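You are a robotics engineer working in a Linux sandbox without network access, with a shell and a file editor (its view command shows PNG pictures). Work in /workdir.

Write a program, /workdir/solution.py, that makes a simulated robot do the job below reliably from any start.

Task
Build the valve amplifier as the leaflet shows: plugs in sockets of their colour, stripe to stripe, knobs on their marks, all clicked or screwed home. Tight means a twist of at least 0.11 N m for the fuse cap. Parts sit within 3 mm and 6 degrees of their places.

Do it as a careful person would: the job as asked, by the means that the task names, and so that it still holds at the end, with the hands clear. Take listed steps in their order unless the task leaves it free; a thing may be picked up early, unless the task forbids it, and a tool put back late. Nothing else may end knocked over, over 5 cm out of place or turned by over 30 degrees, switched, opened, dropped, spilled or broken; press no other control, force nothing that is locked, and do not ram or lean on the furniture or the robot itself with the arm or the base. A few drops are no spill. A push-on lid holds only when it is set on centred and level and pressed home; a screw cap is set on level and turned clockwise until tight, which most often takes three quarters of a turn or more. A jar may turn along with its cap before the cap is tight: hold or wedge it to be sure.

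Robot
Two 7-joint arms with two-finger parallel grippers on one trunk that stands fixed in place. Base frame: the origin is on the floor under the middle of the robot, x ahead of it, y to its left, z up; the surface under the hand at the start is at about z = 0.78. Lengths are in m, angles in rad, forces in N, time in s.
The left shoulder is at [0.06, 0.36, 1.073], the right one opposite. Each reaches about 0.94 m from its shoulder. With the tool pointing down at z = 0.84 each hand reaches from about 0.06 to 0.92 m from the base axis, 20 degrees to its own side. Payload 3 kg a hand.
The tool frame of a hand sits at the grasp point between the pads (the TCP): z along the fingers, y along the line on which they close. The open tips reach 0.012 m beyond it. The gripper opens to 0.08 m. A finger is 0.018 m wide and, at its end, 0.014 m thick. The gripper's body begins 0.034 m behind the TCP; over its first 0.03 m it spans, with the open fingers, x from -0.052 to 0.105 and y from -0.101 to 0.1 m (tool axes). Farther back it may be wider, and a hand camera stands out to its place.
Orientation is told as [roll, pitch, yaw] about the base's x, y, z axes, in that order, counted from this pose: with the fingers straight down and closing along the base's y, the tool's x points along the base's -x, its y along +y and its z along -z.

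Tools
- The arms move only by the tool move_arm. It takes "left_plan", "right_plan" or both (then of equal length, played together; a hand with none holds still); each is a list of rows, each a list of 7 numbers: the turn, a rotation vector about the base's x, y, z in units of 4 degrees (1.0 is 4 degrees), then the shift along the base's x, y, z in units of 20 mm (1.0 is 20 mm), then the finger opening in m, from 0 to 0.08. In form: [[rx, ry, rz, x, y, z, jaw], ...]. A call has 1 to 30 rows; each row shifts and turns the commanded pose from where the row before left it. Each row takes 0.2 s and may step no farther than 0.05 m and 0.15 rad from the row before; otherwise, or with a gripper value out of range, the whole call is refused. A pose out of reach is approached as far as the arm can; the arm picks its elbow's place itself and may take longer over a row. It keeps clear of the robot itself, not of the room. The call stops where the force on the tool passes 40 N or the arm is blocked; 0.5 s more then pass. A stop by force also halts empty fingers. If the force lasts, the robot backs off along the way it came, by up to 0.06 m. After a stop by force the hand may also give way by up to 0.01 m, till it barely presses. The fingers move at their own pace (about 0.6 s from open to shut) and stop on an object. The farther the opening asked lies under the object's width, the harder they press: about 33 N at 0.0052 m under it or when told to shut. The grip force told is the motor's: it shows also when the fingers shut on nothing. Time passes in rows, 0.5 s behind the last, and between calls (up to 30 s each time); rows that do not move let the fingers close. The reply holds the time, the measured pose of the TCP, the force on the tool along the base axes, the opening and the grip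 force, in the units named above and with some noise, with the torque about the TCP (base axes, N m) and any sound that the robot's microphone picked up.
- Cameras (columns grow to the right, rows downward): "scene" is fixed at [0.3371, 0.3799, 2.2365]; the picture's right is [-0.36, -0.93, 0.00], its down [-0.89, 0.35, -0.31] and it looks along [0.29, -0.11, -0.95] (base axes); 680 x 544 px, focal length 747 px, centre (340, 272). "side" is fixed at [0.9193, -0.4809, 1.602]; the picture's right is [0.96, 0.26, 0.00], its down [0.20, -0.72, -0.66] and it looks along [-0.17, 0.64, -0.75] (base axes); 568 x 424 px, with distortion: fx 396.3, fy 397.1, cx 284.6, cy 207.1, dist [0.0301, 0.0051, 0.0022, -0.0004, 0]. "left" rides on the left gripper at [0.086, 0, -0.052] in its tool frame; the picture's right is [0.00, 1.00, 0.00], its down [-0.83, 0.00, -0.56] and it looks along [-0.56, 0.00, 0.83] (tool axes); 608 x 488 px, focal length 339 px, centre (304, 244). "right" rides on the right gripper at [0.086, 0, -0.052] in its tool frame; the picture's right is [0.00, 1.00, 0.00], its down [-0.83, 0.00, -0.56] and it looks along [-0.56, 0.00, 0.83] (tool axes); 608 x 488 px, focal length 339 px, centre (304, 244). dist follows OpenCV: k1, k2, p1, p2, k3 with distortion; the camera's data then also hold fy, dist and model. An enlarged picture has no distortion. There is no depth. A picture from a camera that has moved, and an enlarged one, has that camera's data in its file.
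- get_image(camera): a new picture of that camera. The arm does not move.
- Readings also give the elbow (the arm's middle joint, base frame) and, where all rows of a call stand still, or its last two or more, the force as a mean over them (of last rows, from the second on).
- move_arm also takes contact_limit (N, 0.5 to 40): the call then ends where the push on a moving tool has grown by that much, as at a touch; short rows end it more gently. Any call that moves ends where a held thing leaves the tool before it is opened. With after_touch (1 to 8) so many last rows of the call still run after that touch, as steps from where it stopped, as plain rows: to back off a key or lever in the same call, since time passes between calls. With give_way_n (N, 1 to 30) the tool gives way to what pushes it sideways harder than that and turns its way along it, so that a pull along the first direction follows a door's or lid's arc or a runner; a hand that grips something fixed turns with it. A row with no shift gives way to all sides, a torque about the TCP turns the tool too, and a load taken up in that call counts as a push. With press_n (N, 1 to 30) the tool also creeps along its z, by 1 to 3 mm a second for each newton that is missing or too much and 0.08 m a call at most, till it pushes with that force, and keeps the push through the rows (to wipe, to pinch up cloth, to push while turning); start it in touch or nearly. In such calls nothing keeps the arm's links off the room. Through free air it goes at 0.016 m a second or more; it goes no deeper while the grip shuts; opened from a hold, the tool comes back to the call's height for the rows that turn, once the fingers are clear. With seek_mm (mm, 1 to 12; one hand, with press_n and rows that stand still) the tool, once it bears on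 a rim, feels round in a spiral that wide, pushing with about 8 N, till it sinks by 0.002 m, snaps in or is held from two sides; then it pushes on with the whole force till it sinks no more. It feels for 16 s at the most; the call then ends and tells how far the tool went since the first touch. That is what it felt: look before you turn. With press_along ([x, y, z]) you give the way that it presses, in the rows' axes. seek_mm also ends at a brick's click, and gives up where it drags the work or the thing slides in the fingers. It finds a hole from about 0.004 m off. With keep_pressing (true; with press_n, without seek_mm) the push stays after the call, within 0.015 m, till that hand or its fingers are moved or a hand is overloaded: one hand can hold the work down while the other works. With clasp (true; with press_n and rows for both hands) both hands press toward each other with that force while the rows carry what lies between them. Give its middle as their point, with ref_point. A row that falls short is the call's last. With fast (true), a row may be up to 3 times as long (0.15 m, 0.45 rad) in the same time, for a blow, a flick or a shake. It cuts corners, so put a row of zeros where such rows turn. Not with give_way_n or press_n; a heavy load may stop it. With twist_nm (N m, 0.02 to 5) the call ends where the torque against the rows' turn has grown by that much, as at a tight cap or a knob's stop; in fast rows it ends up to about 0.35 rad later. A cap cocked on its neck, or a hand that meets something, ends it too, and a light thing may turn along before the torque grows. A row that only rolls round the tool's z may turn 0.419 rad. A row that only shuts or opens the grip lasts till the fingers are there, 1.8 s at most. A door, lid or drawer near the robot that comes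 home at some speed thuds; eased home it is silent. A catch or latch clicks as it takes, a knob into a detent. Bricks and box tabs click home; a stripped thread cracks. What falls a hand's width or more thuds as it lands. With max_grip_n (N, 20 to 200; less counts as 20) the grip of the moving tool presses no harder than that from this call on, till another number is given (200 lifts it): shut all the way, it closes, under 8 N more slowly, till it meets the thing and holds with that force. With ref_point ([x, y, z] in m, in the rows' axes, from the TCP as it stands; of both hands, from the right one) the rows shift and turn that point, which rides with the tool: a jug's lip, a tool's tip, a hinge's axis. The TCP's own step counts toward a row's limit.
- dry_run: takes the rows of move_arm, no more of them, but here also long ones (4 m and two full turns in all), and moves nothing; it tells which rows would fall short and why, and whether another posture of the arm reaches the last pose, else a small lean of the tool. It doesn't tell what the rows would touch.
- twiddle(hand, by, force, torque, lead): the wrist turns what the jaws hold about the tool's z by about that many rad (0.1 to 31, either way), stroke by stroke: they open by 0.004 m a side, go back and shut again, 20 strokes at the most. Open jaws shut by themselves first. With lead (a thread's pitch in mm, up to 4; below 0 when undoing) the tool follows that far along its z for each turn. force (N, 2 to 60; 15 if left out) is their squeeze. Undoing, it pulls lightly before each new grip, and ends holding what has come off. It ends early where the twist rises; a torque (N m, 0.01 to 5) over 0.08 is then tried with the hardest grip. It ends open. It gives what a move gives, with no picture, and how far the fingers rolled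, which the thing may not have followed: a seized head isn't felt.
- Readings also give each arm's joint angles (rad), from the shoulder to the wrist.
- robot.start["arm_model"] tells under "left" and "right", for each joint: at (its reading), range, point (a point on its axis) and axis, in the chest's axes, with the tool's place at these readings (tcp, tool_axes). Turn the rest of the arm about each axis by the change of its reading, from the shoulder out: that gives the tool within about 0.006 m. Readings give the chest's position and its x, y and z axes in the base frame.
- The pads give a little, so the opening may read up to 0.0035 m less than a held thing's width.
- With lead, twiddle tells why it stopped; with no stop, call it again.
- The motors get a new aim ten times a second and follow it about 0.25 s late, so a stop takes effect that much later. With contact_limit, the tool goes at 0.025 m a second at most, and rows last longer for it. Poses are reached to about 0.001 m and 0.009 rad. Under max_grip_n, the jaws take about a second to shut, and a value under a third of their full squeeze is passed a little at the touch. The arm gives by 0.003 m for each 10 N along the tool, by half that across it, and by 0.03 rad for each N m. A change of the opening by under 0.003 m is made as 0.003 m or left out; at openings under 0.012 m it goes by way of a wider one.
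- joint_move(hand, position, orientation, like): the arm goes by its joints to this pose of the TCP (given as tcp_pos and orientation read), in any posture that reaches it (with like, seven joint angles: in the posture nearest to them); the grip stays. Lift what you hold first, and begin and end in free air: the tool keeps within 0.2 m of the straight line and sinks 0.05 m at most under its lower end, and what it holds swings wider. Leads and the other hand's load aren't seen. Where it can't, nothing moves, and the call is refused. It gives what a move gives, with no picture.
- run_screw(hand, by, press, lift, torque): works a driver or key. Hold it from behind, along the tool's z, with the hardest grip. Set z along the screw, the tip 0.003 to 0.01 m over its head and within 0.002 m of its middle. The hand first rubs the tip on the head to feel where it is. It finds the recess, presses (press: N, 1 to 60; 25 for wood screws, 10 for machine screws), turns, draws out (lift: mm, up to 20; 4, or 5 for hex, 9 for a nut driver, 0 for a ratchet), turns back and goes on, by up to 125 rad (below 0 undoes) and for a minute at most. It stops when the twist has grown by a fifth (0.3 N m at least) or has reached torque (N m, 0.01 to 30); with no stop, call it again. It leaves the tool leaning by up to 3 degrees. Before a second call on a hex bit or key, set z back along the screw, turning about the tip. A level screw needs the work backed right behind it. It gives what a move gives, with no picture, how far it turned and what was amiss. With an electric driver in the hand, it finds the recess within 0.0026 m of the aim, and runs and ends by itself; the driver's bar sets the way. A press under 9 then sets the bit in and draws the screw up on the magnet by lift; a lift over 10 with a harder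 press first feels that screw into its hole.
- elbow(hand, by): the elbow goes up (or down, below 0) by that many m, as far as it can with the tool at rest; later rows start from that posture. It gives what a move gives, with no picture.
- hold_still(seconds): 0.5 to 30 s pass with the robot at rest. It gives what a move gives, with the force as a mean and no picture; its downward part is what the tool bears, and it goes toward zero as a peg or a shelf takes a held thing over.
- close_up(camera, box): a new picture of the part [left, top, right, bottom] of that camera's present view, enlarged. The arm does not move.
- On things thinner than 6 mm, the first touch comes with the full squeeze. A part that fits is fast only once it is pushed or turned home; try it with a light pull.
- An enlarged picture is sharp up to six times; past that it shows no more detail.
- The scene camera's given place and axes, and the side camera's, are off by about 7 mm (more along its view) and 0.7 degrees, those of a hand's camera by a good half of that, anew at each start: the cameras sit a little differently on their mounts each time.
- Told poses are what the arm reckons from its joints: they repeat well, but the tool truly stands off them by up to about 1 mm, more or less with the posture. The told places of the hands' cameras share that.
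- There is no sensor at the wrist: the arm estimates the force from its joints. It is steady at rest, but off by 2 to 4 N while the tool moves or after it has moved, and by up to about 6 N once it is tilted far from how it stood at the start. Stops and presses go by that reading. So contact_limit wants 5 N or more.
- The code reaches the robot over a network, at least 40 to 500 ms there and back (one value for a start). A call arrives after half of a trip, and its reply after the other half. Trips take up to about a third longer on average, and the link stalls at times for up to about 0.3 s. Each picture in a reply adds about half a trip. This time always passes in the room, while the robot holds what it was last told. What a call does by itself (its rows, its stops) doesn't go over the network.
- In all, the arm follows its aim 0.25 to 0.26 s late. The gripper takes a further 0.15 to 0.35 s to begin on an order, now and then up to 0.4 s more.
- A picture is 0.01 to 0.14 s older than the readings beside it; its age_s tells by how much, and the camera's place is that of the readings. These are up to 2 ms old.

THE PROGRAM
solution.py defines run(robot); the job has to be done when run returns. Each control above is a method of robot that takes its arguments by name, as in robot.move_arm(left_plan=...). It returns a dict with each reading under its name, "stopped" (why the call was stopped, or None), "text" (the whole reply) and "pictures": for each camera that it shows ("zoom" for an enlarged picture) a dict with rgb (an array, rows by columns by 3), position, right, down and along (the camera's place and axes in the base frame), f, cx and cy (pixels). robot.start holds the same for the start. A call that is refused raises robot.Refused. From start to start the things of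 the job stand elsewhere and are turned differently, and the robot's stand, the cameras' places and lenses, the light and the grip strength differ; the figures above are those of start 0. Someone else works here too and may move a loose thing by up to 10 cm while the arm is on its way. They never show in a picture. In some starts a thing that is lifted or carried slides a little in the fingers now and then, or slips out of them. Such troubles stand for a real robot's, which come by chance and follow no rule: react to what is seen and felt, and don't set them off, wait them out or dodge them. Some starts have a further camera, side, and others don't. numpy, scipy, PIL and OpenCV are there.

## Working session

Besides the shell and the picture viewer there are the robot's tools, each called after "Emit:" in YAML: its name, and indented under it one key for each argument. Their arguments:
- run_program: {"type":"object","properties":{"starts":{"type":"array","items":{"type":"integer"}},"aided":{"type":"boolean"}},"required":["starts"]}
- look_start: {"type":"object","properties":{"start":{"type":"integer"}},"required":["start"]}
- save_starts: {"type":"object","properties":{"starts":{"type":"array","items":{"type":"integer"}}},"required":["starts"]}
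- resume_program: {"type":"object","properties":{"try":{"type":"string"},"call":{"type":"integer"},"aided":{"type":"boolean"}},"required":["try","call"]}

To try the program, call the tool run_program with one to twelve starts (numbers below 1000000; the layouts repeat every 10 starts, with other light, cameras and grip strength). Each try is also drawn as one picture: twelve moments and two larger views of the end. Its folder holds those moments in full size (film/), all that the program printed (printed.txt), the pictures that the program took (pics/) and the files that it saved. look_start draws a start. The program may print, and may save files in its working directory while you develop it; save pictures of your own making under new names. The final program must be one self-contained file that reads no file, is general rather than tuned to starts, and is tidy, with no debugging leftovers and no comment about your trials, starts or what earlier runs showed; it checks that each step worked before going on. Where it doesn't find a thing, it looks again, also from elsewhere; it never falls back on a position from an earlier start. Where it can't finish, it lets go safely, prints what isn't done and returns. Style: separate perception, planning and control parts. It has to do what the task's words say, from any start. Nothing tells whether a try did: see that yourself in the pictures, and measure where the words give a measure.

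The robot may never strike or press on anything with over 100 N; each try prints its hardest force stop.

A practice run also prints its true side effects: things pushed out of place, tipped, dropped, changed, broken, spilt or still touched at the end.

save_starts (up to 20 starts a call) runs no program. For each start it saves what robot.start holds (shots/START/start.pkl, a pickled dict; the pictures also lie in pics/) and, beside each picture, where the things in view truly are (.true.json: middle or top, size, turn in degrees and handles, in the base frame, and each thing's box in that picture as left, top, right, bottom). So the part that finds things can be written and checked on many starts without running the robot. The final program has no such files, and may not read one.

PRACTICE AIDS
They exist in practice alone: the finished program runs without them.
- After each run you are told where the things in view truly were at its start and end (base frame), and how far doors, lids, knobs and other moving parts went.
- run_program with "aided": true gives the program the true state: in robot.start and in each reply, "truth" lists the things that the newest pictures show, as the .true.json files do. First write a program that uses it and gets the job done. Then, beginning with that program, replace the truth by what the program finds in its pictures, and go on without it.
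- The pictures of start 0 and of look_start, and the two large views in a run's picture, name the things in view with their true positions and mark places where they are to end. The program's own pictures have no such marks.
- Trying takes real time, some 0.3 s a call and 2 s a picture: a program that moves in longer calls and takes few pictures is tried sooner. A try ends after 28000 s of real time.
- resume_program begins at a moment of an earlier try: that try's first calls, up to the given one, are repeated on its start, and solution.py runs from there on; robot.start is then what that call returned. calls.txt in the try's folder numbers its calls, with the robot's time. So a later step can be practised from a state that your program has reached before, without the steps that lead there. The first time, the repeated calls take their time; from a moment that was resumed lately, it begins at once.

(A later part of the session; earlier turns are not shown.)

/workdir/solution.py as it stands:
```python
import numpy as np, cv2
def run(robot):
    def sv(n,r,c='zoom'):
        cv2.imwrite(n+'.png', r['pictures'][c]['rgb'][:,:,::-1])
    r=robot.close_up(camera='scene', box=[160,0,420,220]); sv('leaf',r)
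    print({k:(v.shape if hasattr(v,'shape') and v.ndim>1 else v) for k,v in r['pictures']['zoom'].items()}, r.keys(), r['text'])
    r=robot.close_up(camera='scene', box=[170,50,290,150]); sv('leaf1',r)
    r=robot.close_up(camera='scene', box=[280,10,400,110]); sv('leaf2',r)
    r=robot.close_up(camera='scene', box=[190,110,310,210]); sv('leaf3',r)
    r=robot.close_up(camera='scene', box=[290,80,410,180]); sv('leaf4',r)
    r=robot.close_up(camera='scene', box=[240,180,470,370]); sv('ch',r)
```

Emit:
run_program:
  starts: [0]

```text
start 0: the program ran to its end; ended at 1 s after 6 calls; force stops 0; side effects: none; picture: runs/002_start0/film.png
truly, at the start (base frame, m): transformer cover middle [0.924, -0.095, 0.814], turned 167.0 degrees; transformer cover middle [0.764, -0.13, 0.814], turned -18.0 degrees; transformer cover middle [0.893, 0.197, 0.814], turned -174.0 degrees; valve shield middle [0.768, -0.056, 0.816], turned 98.0 degrees; valve shield middle [0.579, 0.119, 0.816], turned -125.0 degrees; power valve middle [0.562, 0.277, 0.803], turned 46.0 degrees; power valve middle [0.561, 0.332, 0.803], turned -156.0 degrees; power valve middle [0.65, 0.591, 0.803], turned -21.0 degrees; power valve middle [0.808, 0.582, 0.803], turned 170.0 degrees; rectifier valve middle [0.788, 0.465, 0.809], turned 169.0 degrees; driver valve middle [0.716, 0.567, 0.803], turned 174.0 degrees; driver valve middle [0.555, 0.591, 0.803], turned 108.0 degrees; capacitor can middle [0.655, 0.402, 0.804], turned -139.0 degrees; capacitor can middle [0.537, 0.44, 0.803], turned 73.0 degrees; control knob middle [0.658, -0.016, 0.797], turned 75.0 degrees; control knob middle [0.657, -0.112, 0.797], turned -130.0 degrees
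truly, at the end (base frame, m): transformer cover middle [0.924, -0.095, 0.814], turned 167.0 degrees; transformer cover middle [0.764, -0.13, 0.814], turned -18.0 degrees; transformer cover middle [0.893, 0.197, 0.814], turned -174.0 degrees; valve shield middle [0.768, -0.056, 0.816], turned 98.0 degrees; valve shield middle [0.579, 0.119, 0.816], turned -125.0 degrees; power valve middle [0.562, 0.277, 0.803], turned 46.0 degrees; power valve middle [0.561, 0.332, 0.803], turned -156.0 degrees; power valve middle [0.65, 0.591, 0.803], turned -21.0 degrees; power valve middle [0.808, 0.582, 0.803], turned 170.0 degrees; rectifier valve middle [0.788, 0.465, 0.809], turned 169.0 degrees; driver valve middle [0.716, 0.567, 0.803], turned 174.0 degrees; driver valve middle [0.555, 0.591, 0.803], turned 108.0 degrees; capacitor can middle [0.655, 0.402, 0.804], turned -139.0 degrees; capacitor can middle [0.537, 0.44, 0.803], turned 73.0 degrees; control knob middle [0.658, -0.016, 0.797], turned 75.0 degrees; control knob middle [0.657, -0.112, 0.797], turned -130.0 degrees
{'position': array([0.3371, 0.3799, 2.2365]), 'right': array([-0.3634, -0.9316,  0.    ]), 'down': array([-0.8869,  0.3459, -0.3062]), 'along': array([ 0.2853, -0.1113, -0.952 ]), 'f': 1847.9, 'cx': 463.6, 'cy': 672.6, 'age_s': 0.052, 'rgb': (544, 680, 3)} dict_keys(['stopped', 'text', '2.47 times; it has an f, cx and cy of its own', 'pictures']) 2.47 times; it has an f, cx and cy of its own
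```

```bash
cd /workdir && ls -R runs/002_start0; cat runs/002_start0/calls.txt; python3 -c "
import cv2,numpy as np
ims=[cv2.imread(f'runs/002_start0/leaf{i}.png') for i in range(1,5)]
print([i.shape for i in ims])
cv2.imwrite(f'/tmp/m.png',np.vstack([np.hstack(ims[:2]),np.hstack(ims[2:])]))
"
```

```text
runs/002_start0:
calls.txt
ch.png
film
film.png
leaf.png
leaf1.png
leaf2.png
leaf3.png
leaf4.png
pics
printed.txt
solution.py

runs/002_start0/film:
00_0s.png
01_0s.png
02_0s.png
03_0s.png
04_0s.png
05_0s.png
06_1s.png
07_1s.png
08_1s.png
09_1s.png
10_1s.png
11_1s.png

runs/002_start0/pics:
000_left.json
000_left.png
000_right.json
000_right.png
000_scene.json
000_scene.png
000_side.json
000_side.png
001_zoom.json
001_zoom.png
002_zoom.json
002_zoom.png
003_zoom.json
003_zoom.png
004_zoom.json
004_zoom.png
005_zoom.json
005_zoom.png
006_zoom.json
006_zoom.png
1 0.1 s close_up
2 0.4 s close_up
3 0.6 s close_up
4 0.8 s close_up
5 1.1 s close_up
6 1.3 s close_up
[(544, 680, 3), (544, 680, 3), (544, 680, 3), (544, 680, 3)]
```

View /tmp/m.png

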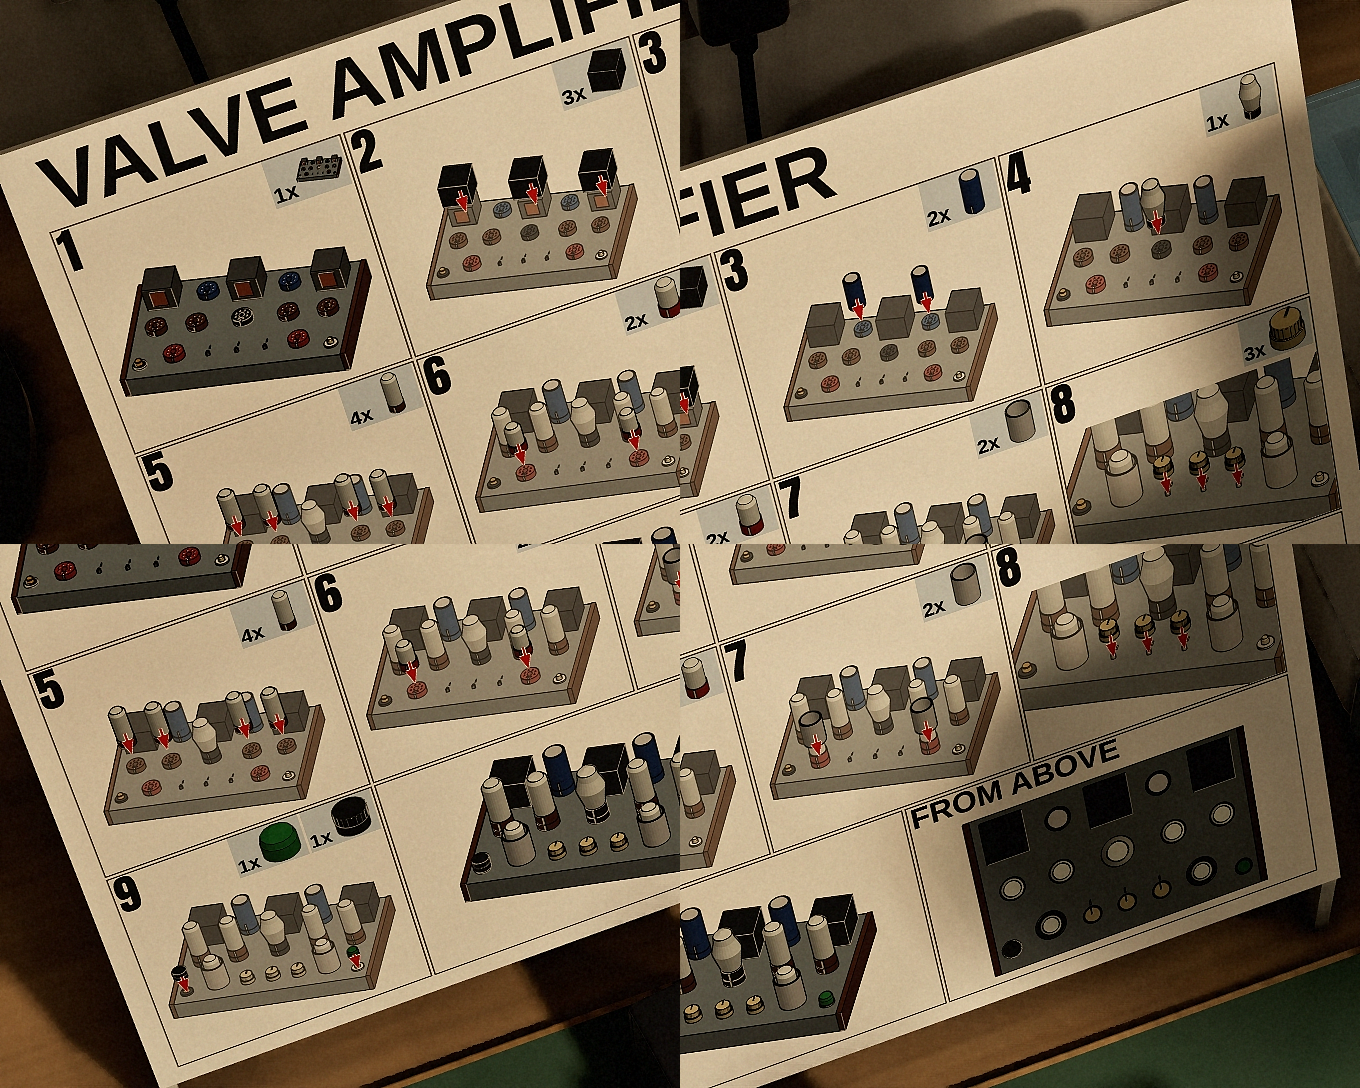

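View /workdir/runs/002_start0/ch.png

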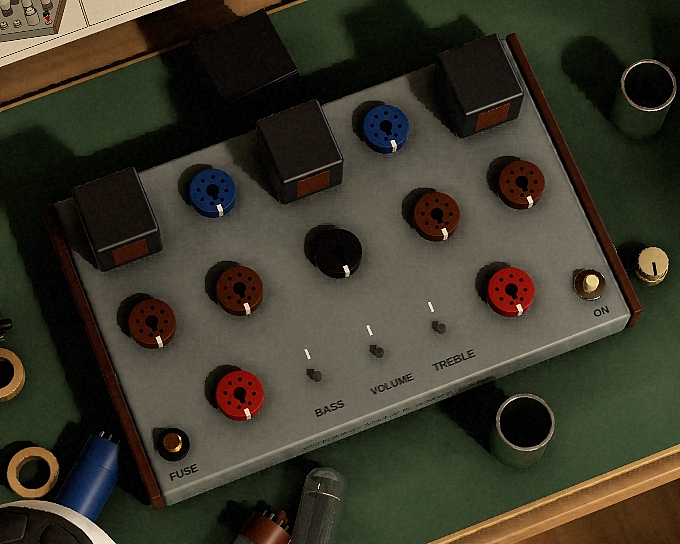

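```bash
mkdir -p /workdir/dev && cd /workdir && cat > dev/base.py <<'E'
import numpy as np, cv2, pickle, time
from scipy.spatial.transform import Rotation as Rot
np.set_printoptions(precision=4, suppress=True, linewidth=160)
R0=np.diag([-1.,1.,-1.])
def rv(v): return Rot.from_rotvec(v).as_matrix()
def rz(a): return rv([0,0,a])
def ry(a): return rv([0,a,0])
def rx(a): return rv([a,0,0])
D=np.radians
class B:
    def __init__(s,robot):
        s.r=robot; s.st=dict(robot.start); s.jaw={h:0.08 for h in('left','right')}; s.log=[]
    def upd(s,r):
        s.st.update(r); return r
    def pose(s,h):
        return np.array(s.st[h+'_tcp_pos']), Rot.from_euler('xyz',s.st[h+'_orientation']).as_matrix()@R0
    def go(s,h,p,R=None,jaw=None,step=0.045,ang=0.14,**kw):
        p0,Ra=s.pose(h)
        if R is None: R=Ra
        if p is None: p=p0
        if jaw is not None: s.jaw[h]=jaw
        d=np.array(p)-p0; w=Rot.from_matrix(R@Ra.T).as_rotvec()
        n=int(max(1,np.ceil(np.linalg.norm(d)/step),np.ceil(np.linalg.norm(w)/ang)))
        rows=[[*map(float,w/n/D(4)),*map(float,d/n/0.02),s.jaw[h]]]*n
        for i in range(0,n,30):
            r=s.upd(s.r.move_arm(**{h+'_plan':rows[i:i+30]},**kw))
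            if r['stopped']: print('STOP',r['stopped']); break
        return r
    def rows(s,h,rows,**kw):
        return s.upd(s.r.move_arm(**{h+'_plan':[[float(x) for x in r] for r in rows]},**kw))
    def pic(s,c,name,box=None):
        r=s.r.get_image(camera=c) if box is None else s.r.close_up(camera=c,box=[int(round(b)) for b in box])
        p=r['pictures'][c if box is None else 'zoom']
        cv2.imwrite(name+'.png',p['rgb'][:,:,::-1])
        pickle.dump(dict(pic={k:v for k,v in p.items() if k!='rgb'},truth=r.get('truth'),st={k:v for k,v in s.st.items() if k not in('pictures','truth')}),open(name+'.pkl','wb'))
        return p
    def campose(s,target,dist,R):
        """TCP position so that the hand camera looks at target from dist"""
        return np.array(target)-R@(np.array([0.086,0,-0.052])+dist*np.array([-0.56,0,0.828]))
    def zoom(s,h,name,target,k):
        p,R=s.pose(h); q=R.T@(np.array(target)-p)-np.array([0.086,0,-0.052])
        z=q@[-0.561,0,0.828]; u=304+339*q[1]/z; v=244+339*(q@[-0.828,0,-0.561])/z
        w,hh=304/k,244/k
        u=np.clip(u,w,608-w); v=np.clip(v,hh,488-hh)
        return s.pic(h,name,[u-w,v-hh,u+w,v+hh])
E
cat > dev/e1.py <<'E'
def run(robot):
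    b=B(robot)
    print(robot.start.get('truth'))
    t=time.time()
    r=b.go('left',[0.62,0.48,0.98])
    print(time.time()-t, r.keys(), r['pictures'].keys(), r['text'])
    t=time.time()
    b.pic('left','a0'); print(time.time()-t)
    for i,q in enumerate([[0.65,0.591,0.803],[0.808,0.582,0.803],[0.788,0.465,0.809],[0.716,0.567,0.803],[0.655,0.402,0.804],[0.555,0.591,0.803]]):
        b.go('left',b.campose(q,0.25,ry(D(20))@R0),ry(D(20))@R0)
        t=time.time()
        b.zoom('left','v%d'%i,q,3); print(time.time()-t)
    for i,q in enumerate([[0.764,-0.13,0.814],[0.768,-0.056,0.816],[0.657,-0.112,0.797],[0.81,-0.2,0.797],[0.715,-0.25,0.797]]):
        b.go('right',b.campose(q,0.25,R0),R0)
        b.zoom('right','w%d'%i,q,[3,4,6,5,5][i])
    b.pic('right','w5')
    print(b.st['text'])
E
cat dev/base.py dev/e1.py > solution.py
cat > dev/mont.py <<'E'
import sys,cv2,numpy as np
def mont(files,cols,out='/tmp/m.png',w=None):
    ims=[cv2.imread(f) if isinstance(f,str) else f for f in files]
    if w: ims=[cv2.resize(i,(w,int(i.shape[0]*w/i.shape[1])),interpolation=cv2.INTER_AREA) for i in ims]
    H=max(i.shape[0] for i in ims);W=max(i.shape[1] for i in ims)
    rows=(len(ims)+cols-1)//cols
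    o=np.zeros((rows*H,cols*W,3),np.uint8)
    for k,i in enumerate(ims):
        o[k//cols*H:k//cols*H+i.shape[0],k%cols*W:k%cols*W+i.shape[1]]=i
    cv2.imwrite(out,o)
if __name__=='__main__':
    mont(sys.argv[3:],int(sys.argv[1]),w=int(sys.argv[2]) or None)
E
```

```text
(no output)
```

Emit:
run_program:
  starts: [0]
  aided: true

```text
start 0: the program ran to its end; ended at 22 s after 25 calls; force stops 0; side effects: none; picture: runs/003_start0/film.png
truly, at the start (base frame, m): transformer cover middle [0.924, -0.095, 0.814], turned 167.0 degrees; transformer cover middle [0.764, -0.13, 0.814], turned -18.0 degrees; transformer cover middle [0.893, 0.197, 0.814], turned -174.0 degrees; valve shield middle [0.768, -0.056, 0.816], turned 98.0 degrees; valve shield middle [0.579, 0.119, 0.816], turned -125.0 degrees; power valve middle [0.562, 0.277, 0.803], turned 46.0 degrees; power valve middle [0.561, 0.332, 0.803], turned -156.0 degrees; power valve middle [0.65, 0.591, 0.803], turned -21.0 degrees; power valve middle [0.808, 0.582, 0.803], turned 170.0 degrees; rectifier valve middle [0.788, 0.465, 0.809], turned 169.0 degrees; driver valve middle [0.716, 0.567, 0.803], turned 174.0 degrees; driver valve middle [0.555, 0.591, 0.803], turned 108.0 degrees; capacitor can middle [0.655, 0.402, 0.804], turned -139.0 degrees; capacitor can middle [0.537, 0.44, 0.803], turned 73.0 degrees; control knob middle [0.658, -0.016, 0.797], turned 75.0 degrees; control knob middle [0.657, -0.112, 0.797], turned -130.0 degrees
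truly, at the end (base frame, m): transformer cover middle [0.924, -0.095, 0.814], turned 167.0 degrees; transformer cover middle [0.764, -0.13, 0.814], turned -18.0 degrees; transformer cover middle [0.893, 0.197, 0.814], turned -174.0 degrees; valve shield middle [0.768, -0.056, 0.816], turned 98.0 degrees; valve shield middle [0.579, 0.119, 0.816], turned -125.0 degrees; power valve middle [0.562, 0.277, 0.803], turned 46.0 degrees; power valve middle [0.561, 0.332, 0.803], turned -156.0 degrees; power valve middle [0.65, 0.591, 0.803], turned -21.0 degrees; power valve middle [0.808, 0.582, 0.803], turned 170.0 degrees; rectifier valve middle [0.788, 0.465, 0.809], turned 169.0 degrees; driver valve middle [0.716, 0.567, 0.803], turned 174.0 degrees; driver valve middle [0.555, 0.591, 0.803], turned 108.0 degrees; capacitor can middle [0.655, 0.402, 0.804], turned -139.0 degrees; capacitor can middle [0.537, 0.44, 0.803], turned 73.0 degrees; control knob middle [0.658, -0.016, 0.797], turned 75.0 degrees; control knob middle [0.657, -0.112, 0.797], turned -130.0 degrees
.031, 0.082], 'yaw': 73.0, 'tilt': 90, 'foot_top_z': [0.785, 0.822]}, {'name': 'control knob', 'centre': [0.658, -0.016, 0.797], 'size': [0.024, 0.024, 0.019], 'yaw': 75.0, 'tilt': 0, 'foot_top_z': [0.788, 0.807]}, {'name': 'control knob', 'centre': [0.657, -0.112, 0.797], 'size': [0.024, 0.024, 0.019], 'yaw': -130.0, 'tilt': 0, 'foot_top_z': [0.788, 0.807]}]
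0.9049456119537354 dict_keys(['stopped', 'text', 'time_s', 'left_tcp_pos', 'left_orientation', 'left_ft_force', 'left_moment', 'left_width', 'left_grasp_force', 'left_joint angles', 'left_elbow', 'right_tcp_pos', 'right_orientation', 'right_ft_force', 'right_moment', 'right_width', 'right_grasp_force', 'right_joint angles', 'right_elbow', "left joints allow a turn about the tool's z of", 'chest position', 'chest axes', 'truth', 'pictures']) dict_keys([]) time_s: 1.6
left_tcp_pos: [0.6201, 0.4801, 0.98]
left_orientation: [-0.002, 0.004, 0.002]
left_ft_force: [-2.5, 1.5, -1.8]
left_moment: [-0.21, -0.18, 0.05]
left_width: 0.08
left_grasp_force: 0.1
left_joint angles: [-0.202, 0.18, -0.009, 2.084, 0.003, 0.881, -0.213]
left_elbow: [0.1951, 0.388, 1.3689]
right_tcp_pos: [0.6577, -0.135, 1.0903]
right_orientation: [0.0, -0.002, 0.0]
right_ft_force: [0.3, 0.4, 1.5]
right_moment: [0.06, 0.26, -0.24]
right_width: 0.08
right_grasp_force: 0.0
right_joint angles: [0.271, 0.267, 0.101, 1.669, -0.03, 1.208, 0.379]
right_elbow: [0.214, -0.309, 1.3561]
left joints allow a turn about the tool's z of: [3.491, -2.269]
chest position: [-0.0003, -0.0002, 1.0729]
chest axes: [[1.0, 0.0, 0.0003], [0.0, 1.0, 0.0001], [-0.0003, -0.0001, 1.0]]
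0.5332655906677246
0.48495054244995117
0.5709240436553955
0.4448826313018799
0.48739147186279297
0.6318149566650391
0.5535650253295898
time_s: 21.6
left_tcp_pos: [0.5581, 0.5887, 0.9673]
left_orientation: [0.0, 0.356, 0.0]
left_ft_force: [0.0, 0.4, -0.9]
left_moment: [-0.05, 0.28, 0.12]
left_width: 0.08
left_grasp_force: 0.0
left_joint angles: [-0.202, 0.307, -0.201, 1.901, -0.08, 1.269, -0.367]
left_elbow: [0.2262, 0.4109, 1.3501]
right_tcp_pos: [0.6623, -0.2493, 0.9524]
right_orientation: [0.001, 0.0, 0.0]
right_ft_force: [1.2, 1.2, -0.6]
right_moment: [-0.11, 0.3, -0.11]
right_width: 0.08
right_grasp_force: 0.1
right_joint angles: [0.138, 0.325, 0.047, 1.955, -0.017, 0.864, 0.194]
right_elbow: [0.2372, -0.3321, 1.346]
right joints allow a turn about the tool's z of: [1.92, -4.014]
chest position: [-0.0, -0.0001, 1.0729]
chest axes: [[1.0, 0.0, 0.0], [0.0, 1.0, 0.0], [0.0, 0.0, 1.0]]
```

```bash
cd /workdir && python3 dev/mont.py 3 0 runs/003_start0/v?.png && cp /tmp/m.png /tmp/m1.png && python3 dev/mont.py 3 0 runs/003_start0/w?.png
```

```text
(no output)
```

View /tmp/m1.png

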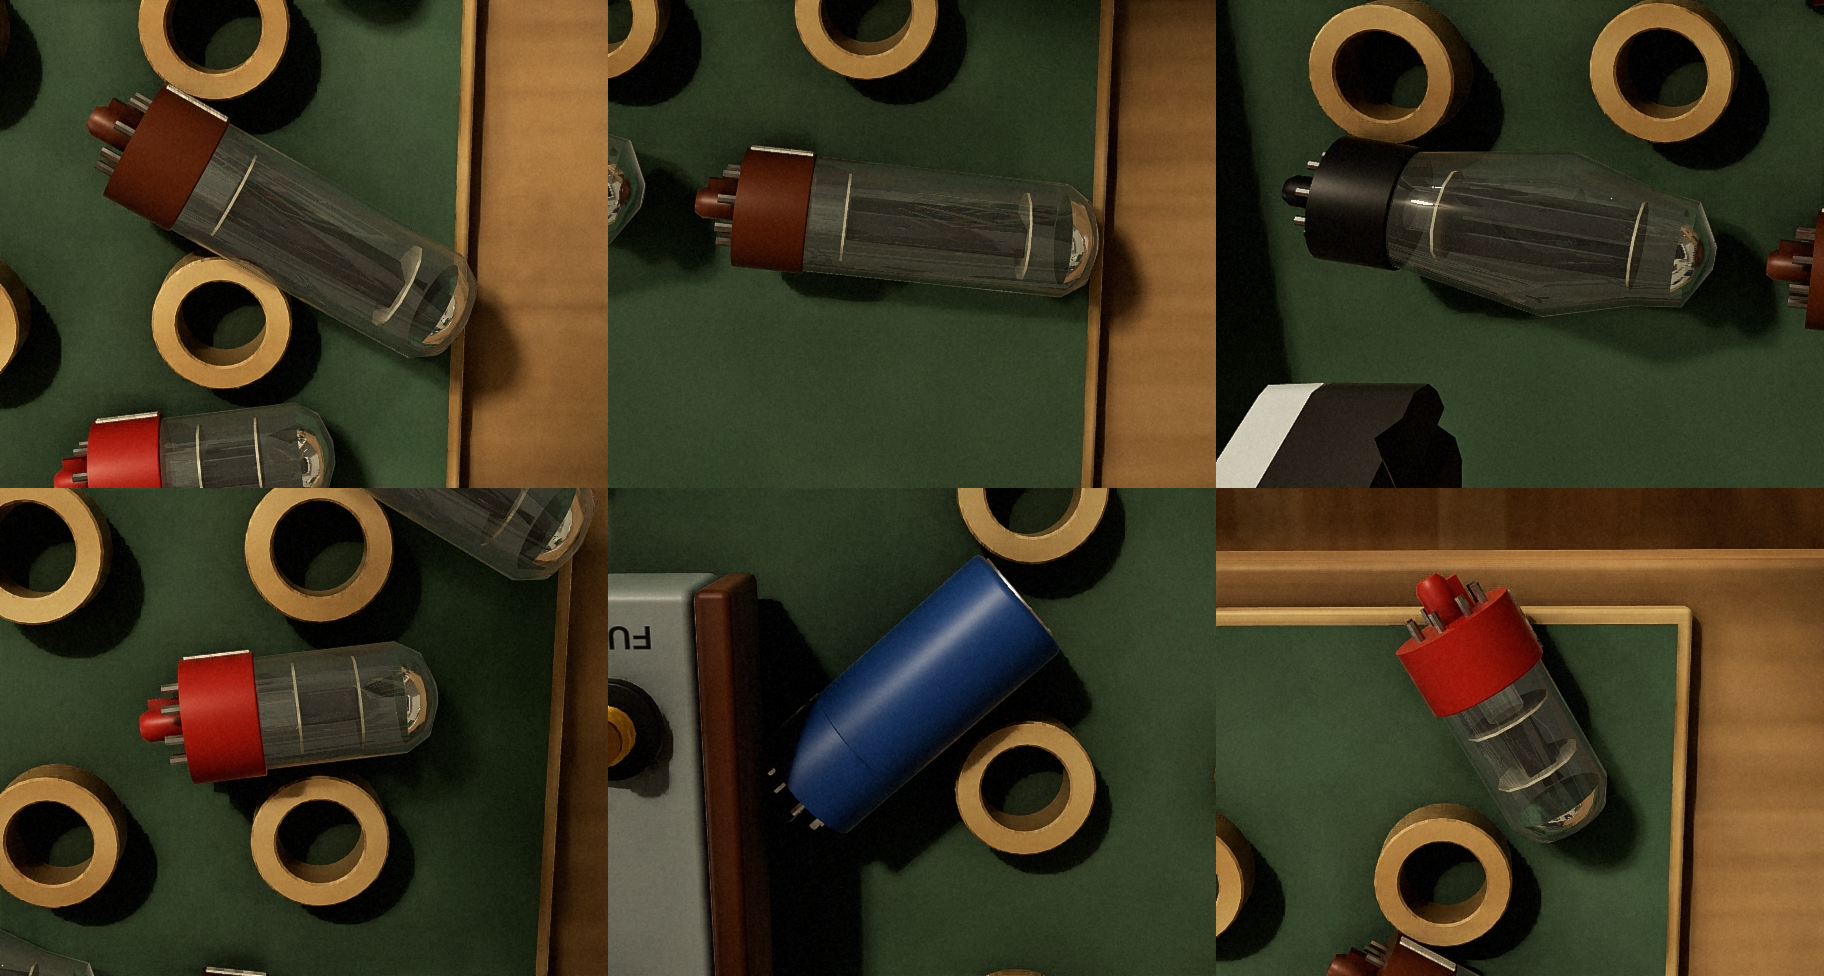

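View /tmp/m.png

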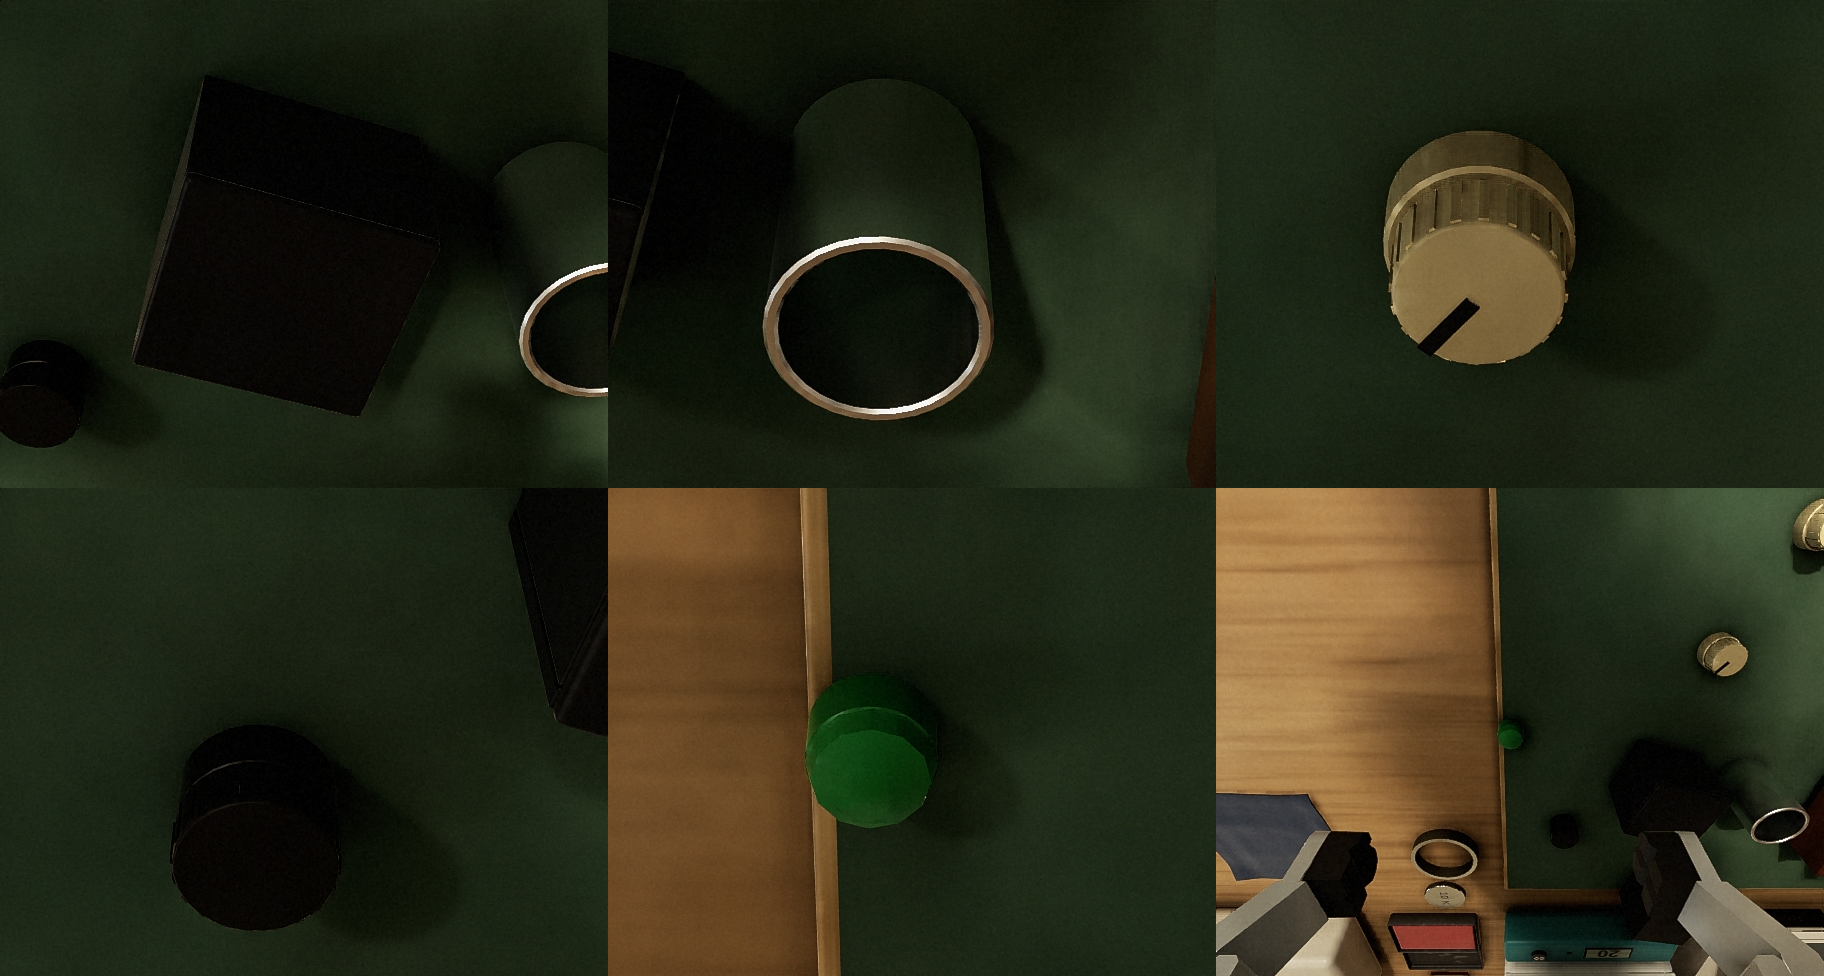

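```bash
cd /workdir && cat > /tmp/t.py <<'E'
import pickle,numpy as np
from scipy.spatial.transform import Rotation as Rot
np.set_printoptions(precision=4,suppress=True,linewidth=200)
R0=np.diag([-1.,1,-1])
for s in range(20):
    d=pickle.load(open(f'shots/{s}/start.pkl','rb'))
    o=[]
    for h in('left','right'):
        p=d['pictures'][h]; R=Rot.from_euler('xyz',d[h+'_orientation']).as_matrix()@R0
        o+=[R.T@(p['position']-d[h+'_tcp_pos']),R.T@p['along'],p['f'],p['rgb'].shape[:2],p.get('dist')]
    p=d['pictures']['scene']
    print(s,*o,'|',p['position'],p['f'],p.get('dist') is not None,'side' in d['pictures'])
E
python3 /tmp/t.py
cat > dev/e2.py <<'E'
def run(robot):
    b=B(robot)
    c=np.array([0.745,0.19,0.83])
    b.go('right',[0.55,-0.3,1.09])
    i=0
    for yaw,pit,dist in [(0,34,0.30),(-60,20,0.30),(60,20,0.3),(0,0,0.28),(0,-25,0.30),(-90,-15,0.3),(90,5,0.3),(120,34,0.30),(-120,34,0.3)]:
        R=rz(D(yaw))@ry(D(pit))@R0
        if abs(yaw)>80: b.go('left',[0.65,0.2,1.08],R0)
        r=b.go('left',b.campose(c,dist,R),R)
        print(yaw,pit,b.pose('left')[0]-b.campose(c,dist,R),r['left_joint angles'])
        b.pic('left','c%d'%i); 
        b.zoom('left','d%d'%i,c,1.8); i+=1
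    # gripper pictures
    b.go('left',[0.65,0.2,1.08],R0)
    Rl=rz(D(-90))@ry(D(-56))@R0
    q=np.array([0.55,-0.1,1.1])
    b.go('left',b.campose(q+[0,0,0.06],0.4,Rl),Rl)
    print(b.st['left_joint angles'],b.pose('left'))
    for k,y in enumerate([0,90,-90]):
        b.go('right',q,R0)
        b.go('right',q,rz(D(y))@R0)
        b.zoom('left','g%d'%k,q+[0,0,0.06],2.5)
        b.zoom('left','h%d'%k,q+[0,0,0.1],1.2)
    b.go('right',q,rz(D(-90))@R0,jaw=0.03)
    b.rows('right',[[0,0,0,0,0,0,0.03]])
    b.zoom('left','g3',q+[0,0,0.02],6)
    b.go('right',q,rz(D(0))@R0,jaw=0.03)
    b.zoom('left','g4',q+[0,0,0.02],5)
E
cat dev/base.py dev/e2.py > solution.py
```

```text
0 [ 0.0871 -0.0011 -0.0526] [-0.5624  0.0011  0.8269] 339.1 (488, 608) None [ 0.0864 -0.001  -0.0529] [-0.5621 -0.0005  0.827 ] 339.1 (488, 608) None | [0.3371 0.3799 2.2365] 747.3 False True
1 [ 0.0875 -0.0009 -0.0529] [-0.5632  0.0001  0.8263] 339.1 (488, 608) None [ 0.0864 -0.0008 -0.0533] [-0.5619  0.0003  0.8272] 339.1 (488, 608) None | [0.1751 0.4901 2.2562] 701.6 False True
2 [ 0.0867 -0.001  -0.0516] [-0.5625 -0.0015  0.8268] 339.1 (488, 608) None [ 0.0865 -0.0009 -0.0533] [-0.5634 -0.0012  0.8262] 339.1 (488, 608) None | [0.8267 0.0667 1.941 ] 525.9 False True
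3 [ 0.0874 -0.0008 -0.0528] [-0.563   0.0001  0.8265] 339.1 (488, 608) None [ 0.0863 -0.001  -0.0534] [-0.5631  0.0002  0.8264] 339.1 (488, 608) None | [0.1564 0.3279 2.2617] 734.5 False True
4 [ 0.0856 -0.0007 -0.0503] [-0.5631  0.0005  0.8264] 339.1 (488, 608) None [ 0.0863 -0.0008 -0.0531] [-0.5628  0.0003  0.8266] 339.1 (488, 608) None | [ 0.3923 -0.2244  1.9147] 460.1 False True
5 [ 0.0875 -0.0011 -0.0526] [-0.5625 -0.0009  0.8268] 339.1 (488, 608) None [ 0.0864 -0.0012 -0.0532] [-0.5625 -0.0012  0.8268] 339.1 (488, 608) None | [0.9344 0.2813 1.8619] 509.3 False True
6 [ 0.0876 -0.0011 -0.053 ] [-0.5621  0.0001  0.8271] 339.1 (488, 608) None [ 0.0863 -0.001  -0.0531] [-0.563   0.0005  0.8264] 339.1 (488, 608) None | [0.278  0.3688 2.2645] 739.7 False True
7 [ 0.0875 -0.0009 -0.0528] [-0.5628 -0.002   0.8265] 339.1 (488, 608) None [ 0.0867 -0.001  -0.0534] [-0.5626 -0.0013  0.8267] 339.1 (488, 608) None | [0.4871 0.2206 1.9687] 501.3 False True
8 [ 0.084  -0.0011 -0.0476] [-0.563   0.0004  0.8265] 339.1 (488, 608) None [ 0.0866 -0.0009 -0.0533] [-0.5624  0.0005  0.8269] 339.1 (488, 608) None | [0.3123 0.4862 2.2727] 703.9 False True
9 [ 0.0871 -0.0009 -0.0528] [-0.5629 -0.0022  0.8266] 339.1 (488, 608) None [ 0.0865 -0.0008 -0.0532] [-0.5641 -0.0021  0.8258] 339.1 (488, 608) None | [0.4736 0.124  1.9667] 610.3 False True
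10 [ 0.0874 -0.001  -0.0525] [-0.5623 -0.0001  0.8269] 339.1 (488, 608) None [ 0.0865 -0.0008 -0.0532] [-0.5624  0.0005  0.8269] 339.1 (488, 608) None | [0.4861 0.431  1.8929] 554.0 False True
11 [ 0.0875 -0.0009 -0.0528] [-0.5629 -0.0009  0.8266] 339.1 (488, 608) None [ 0.0866 -0.0008 -0.0533] [-0.5636 -0.0017  0.826 ] 339.1 (488, 608) None | [0.2774 0.406  2.3037] 703.8 False True
12 [ 0.0872 -0.0009 -0.0526] [-0.5616  0.0007  0.8274] 339.1 (488, 608) None [ 0.0866 -0.0007 -0.053 ] [-0.5625  0.0011  0.8268] 339.1 (488, 608) None | [0.8264 0.36   1.927 ] 482.7 False True
13 [ 0.0874 -0.0008 -0.0529] [-0.5634 -0.0003  0.8262] 339.1 (488, 608) None [ 0.0865 -0.0009 -0.0531] [-0.563  -0.0006  0.8265] 339.1 (488, 608) None | [ 0.7969 -0.229   1.9348] 477.7 False True
14 [ 0.0873 -0.0009 -0.0526] [-0.5632  0.0008  0.8263] 339.1 (488, 608) None [ 0.0863 -0.001  -0.0532] [-0.563   0.001   0.8264] 339.1 (488, 608) None | [0.6945 0.0182 1.9702] 554.2 False True
15 [ 0.0874 -0.0011 -0.0526] [-0.5627  0.0006  0.8267] 339.1 (488, 608) None [ 0.0862 -0.001  -0.0531] [-0.5622  0.0008  0.827 ] 339.1 (488, 608) None | [0.453  0.1757 1.9037] 459.2 False True
16 [ 0.0872 -0.0009 -0.0524] [-0.5636  0.0006  0.8262] 339.1 (488, 608) None [ 0.0867 -0.0009 -0.0532] [-0.5632  0.0002  0.8263] 339.1 (488, 608) None | [0.3021 0.3606 2.2729] 735.6 False True
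17 [ 0.0876 -0.0008 -0.0525] [-0.5615 -0.0004  0.8274] 339.1 (488, 608) None [ 0.0864 -0.0012 -0.053 ] [-0.5616  0.0001  0.8274] 339.1 (488, 608) None | [ 0.4568 -0.4916  1.7723] 536.4 False True
18 [ 0.0874 -0.0008 -0.0527] [-0.561  -0.0002  0.8278] 339.1 (488, 608) None [ 0.0863 -0.0012 -0.0535] [-0.5608 -0.0004  0.8279] 339.1 (488, 608) None | [0.4505 0.2963 1.971 ] 546.3 False True
19 [ 0.0871 -0.0007 -0.0524] [-0.5627  0.0004  0.8267] 339.1 (488, 608) None [ 0.0865 -0.001  -0.0533] [-0.5624  0.0018  0.827 ] 339.1 (488, 608) None | [0.4753 0.2224 1.9741] 569.0 False True
```

Emit:
run_program:
  starts: [0]
  aided: true

```text
start 0: the program ran to its end; ended at 72 s after 51 calls; force stops 0; side effects: none; picture: runs/004_start0/film.png
truly, at the start (base frame, m): transformer cover middle [0.924, -0.095, 0.814], turned 167.0 degrees; transformer cover middle [0.764, -0.13, 0.814], turned -18.0 degrees; transformer cover middle [0.893, 0.197, 0.814], turned -174.0 degrees; valve shield middle [0.768, -0.056, 0.816], turned 98.0 degrees; valve shield middle [0.579, 0.119, 0.816], turned -125.0 degrees; power valve middle [0.562, 0.277, 0.803], turned 46.0 degrees; power valve middle [0.561, 0.332, 0.803], turned -156.0 degrees; power valve middle [0.65, 0.591, 0.803], turned -21.0 degrees; power valve middle [0.808, 0.582, 0.803], turned 170.0 degrees; rectifier valve middle [0.788, 0.465, 0.809], turned 169.0 degrees; driver valve middle [0.716, 0.567, 0.803], turned 174.0 degrees; driver valve middle [0.555, 0.591, 0.803], turned 108.0 degrees; capacitor can middle [0.655, 0.402, 0.804], turned -139.0 degrees; capacitor can middle [0.537, 0.44, 0.803], turned 73.0 degrees; control knob middle [0.658, -0.016, 0.797], turned 75.0 degrees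; control knob middle [0.657, -0.112, 0.797], turned -130.0 degrees
truly, at the end (base frame, m): transformer cover middle [0.924, -0.095, 0.814], turned 167.0 degrees; transformer cover middle [0.764, -0.13, 0.814], turned -18.0 degrees; transformer cover middle [0.893, 0.197, 0.814], turned -174.0 degrees; valve shield middle [0.768, -0.056, 0.816], turned 98.0 degrees; valve shield middle [0.579, 0.119, 0.816], turned -125.0 degrees; power valve middle [0.562, 0.277, 0.803], turned 46.0 degrees; power valve middle [0.561, 0.332, 0.803], turned -156.0 degrees; power valve middle [0.65, 0.591, 0.803], turned -21.0 degrees; power valve middle [0.808, 0.582, 0.803], turned 170.0 degrees; rectifier valve middle [0.788, 0.465, 0.809], turned 169.0 degrees; driver valve middle [0.716, 0.567, 0.803], turned 174.0 degrees; driver valve middle [0.555, 0.591, 0.803], turned 108.0 degrees; capacitor can middle [0.655, 0.402, 0.804], turned -139.0 degrees; capacitor can middle [0.537, 0.44, 0.803], turned 73.0 degrees; control knob middle [0.658, -0.016, 0.797], turned 75.0 degrees; control knob middle [0.657, -0.112, 0.797], turned -130.0 degrees
0 34 [-0.0618  0.0499  0.0154] [0.108, 1.019, 0.145, 0.485, -0.03, 2.103, 0.206]
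-60 20 [0.     0.0001 0.0013] [0.236, 0.723, 0.112, 1.051, -0.302, 1.634, -0.702]
60 20 [-0.0003 -0.0009 -0.0018] [0.187, 0.604, -0.023, 1.276, 0.346, 1.4, 1.136]
0 0 [0.0007 0.0004 0.0008] [0.227, 0.325, 0.047, 1.792, -0.016, 1.026, 0.276]
0 -25 [-0.0006  0.0003 -0.0005] [0.304, 0.04, -0.017, 2.443, -0.476, 0.262, 0.731]
-90 -15 [-0.0002 -0.0009  0.0011] [-0.131, 0.49, 0.157, 1.588, 0.213, 1.073, -1.672]
90 5 [-0.0003 -0.0004  0.0004] [0.398, 0.579, -0.12, 1.346, 0.166, 1.197, 1.808]
120 34 [-0.0002  0.0004  0.0006] [0.197, 0.281, -0.075, 1.89, 0.759, 0.737, 1.71]
-120 34 [-0.0001  0.0002  0.    ] [0.291, 0.471, 0.18, 1.562, -0.737, 1.185, -1.326]
[0.234, -0.208, -0.223, 2.14, 0.974, 1.344, -1.871] (array([0.5497, 0.2081, 1.2027]), array([[ 0.0079,  1.    ,  0.0022],
       [ 0.5553, -0.0026, -0.8316],
       [-0.8316,  0.0078, -0.5553]]))
```

```bash
cd /workdir && python3 dev/mont.py 3 0 runs/004_start0/d?.png && cp /tmp/m.png /tmp/m1.png && python3 dev/mont.py 3 0 runs/004_start0/[gh]?.png
```

```text
(no output)
```

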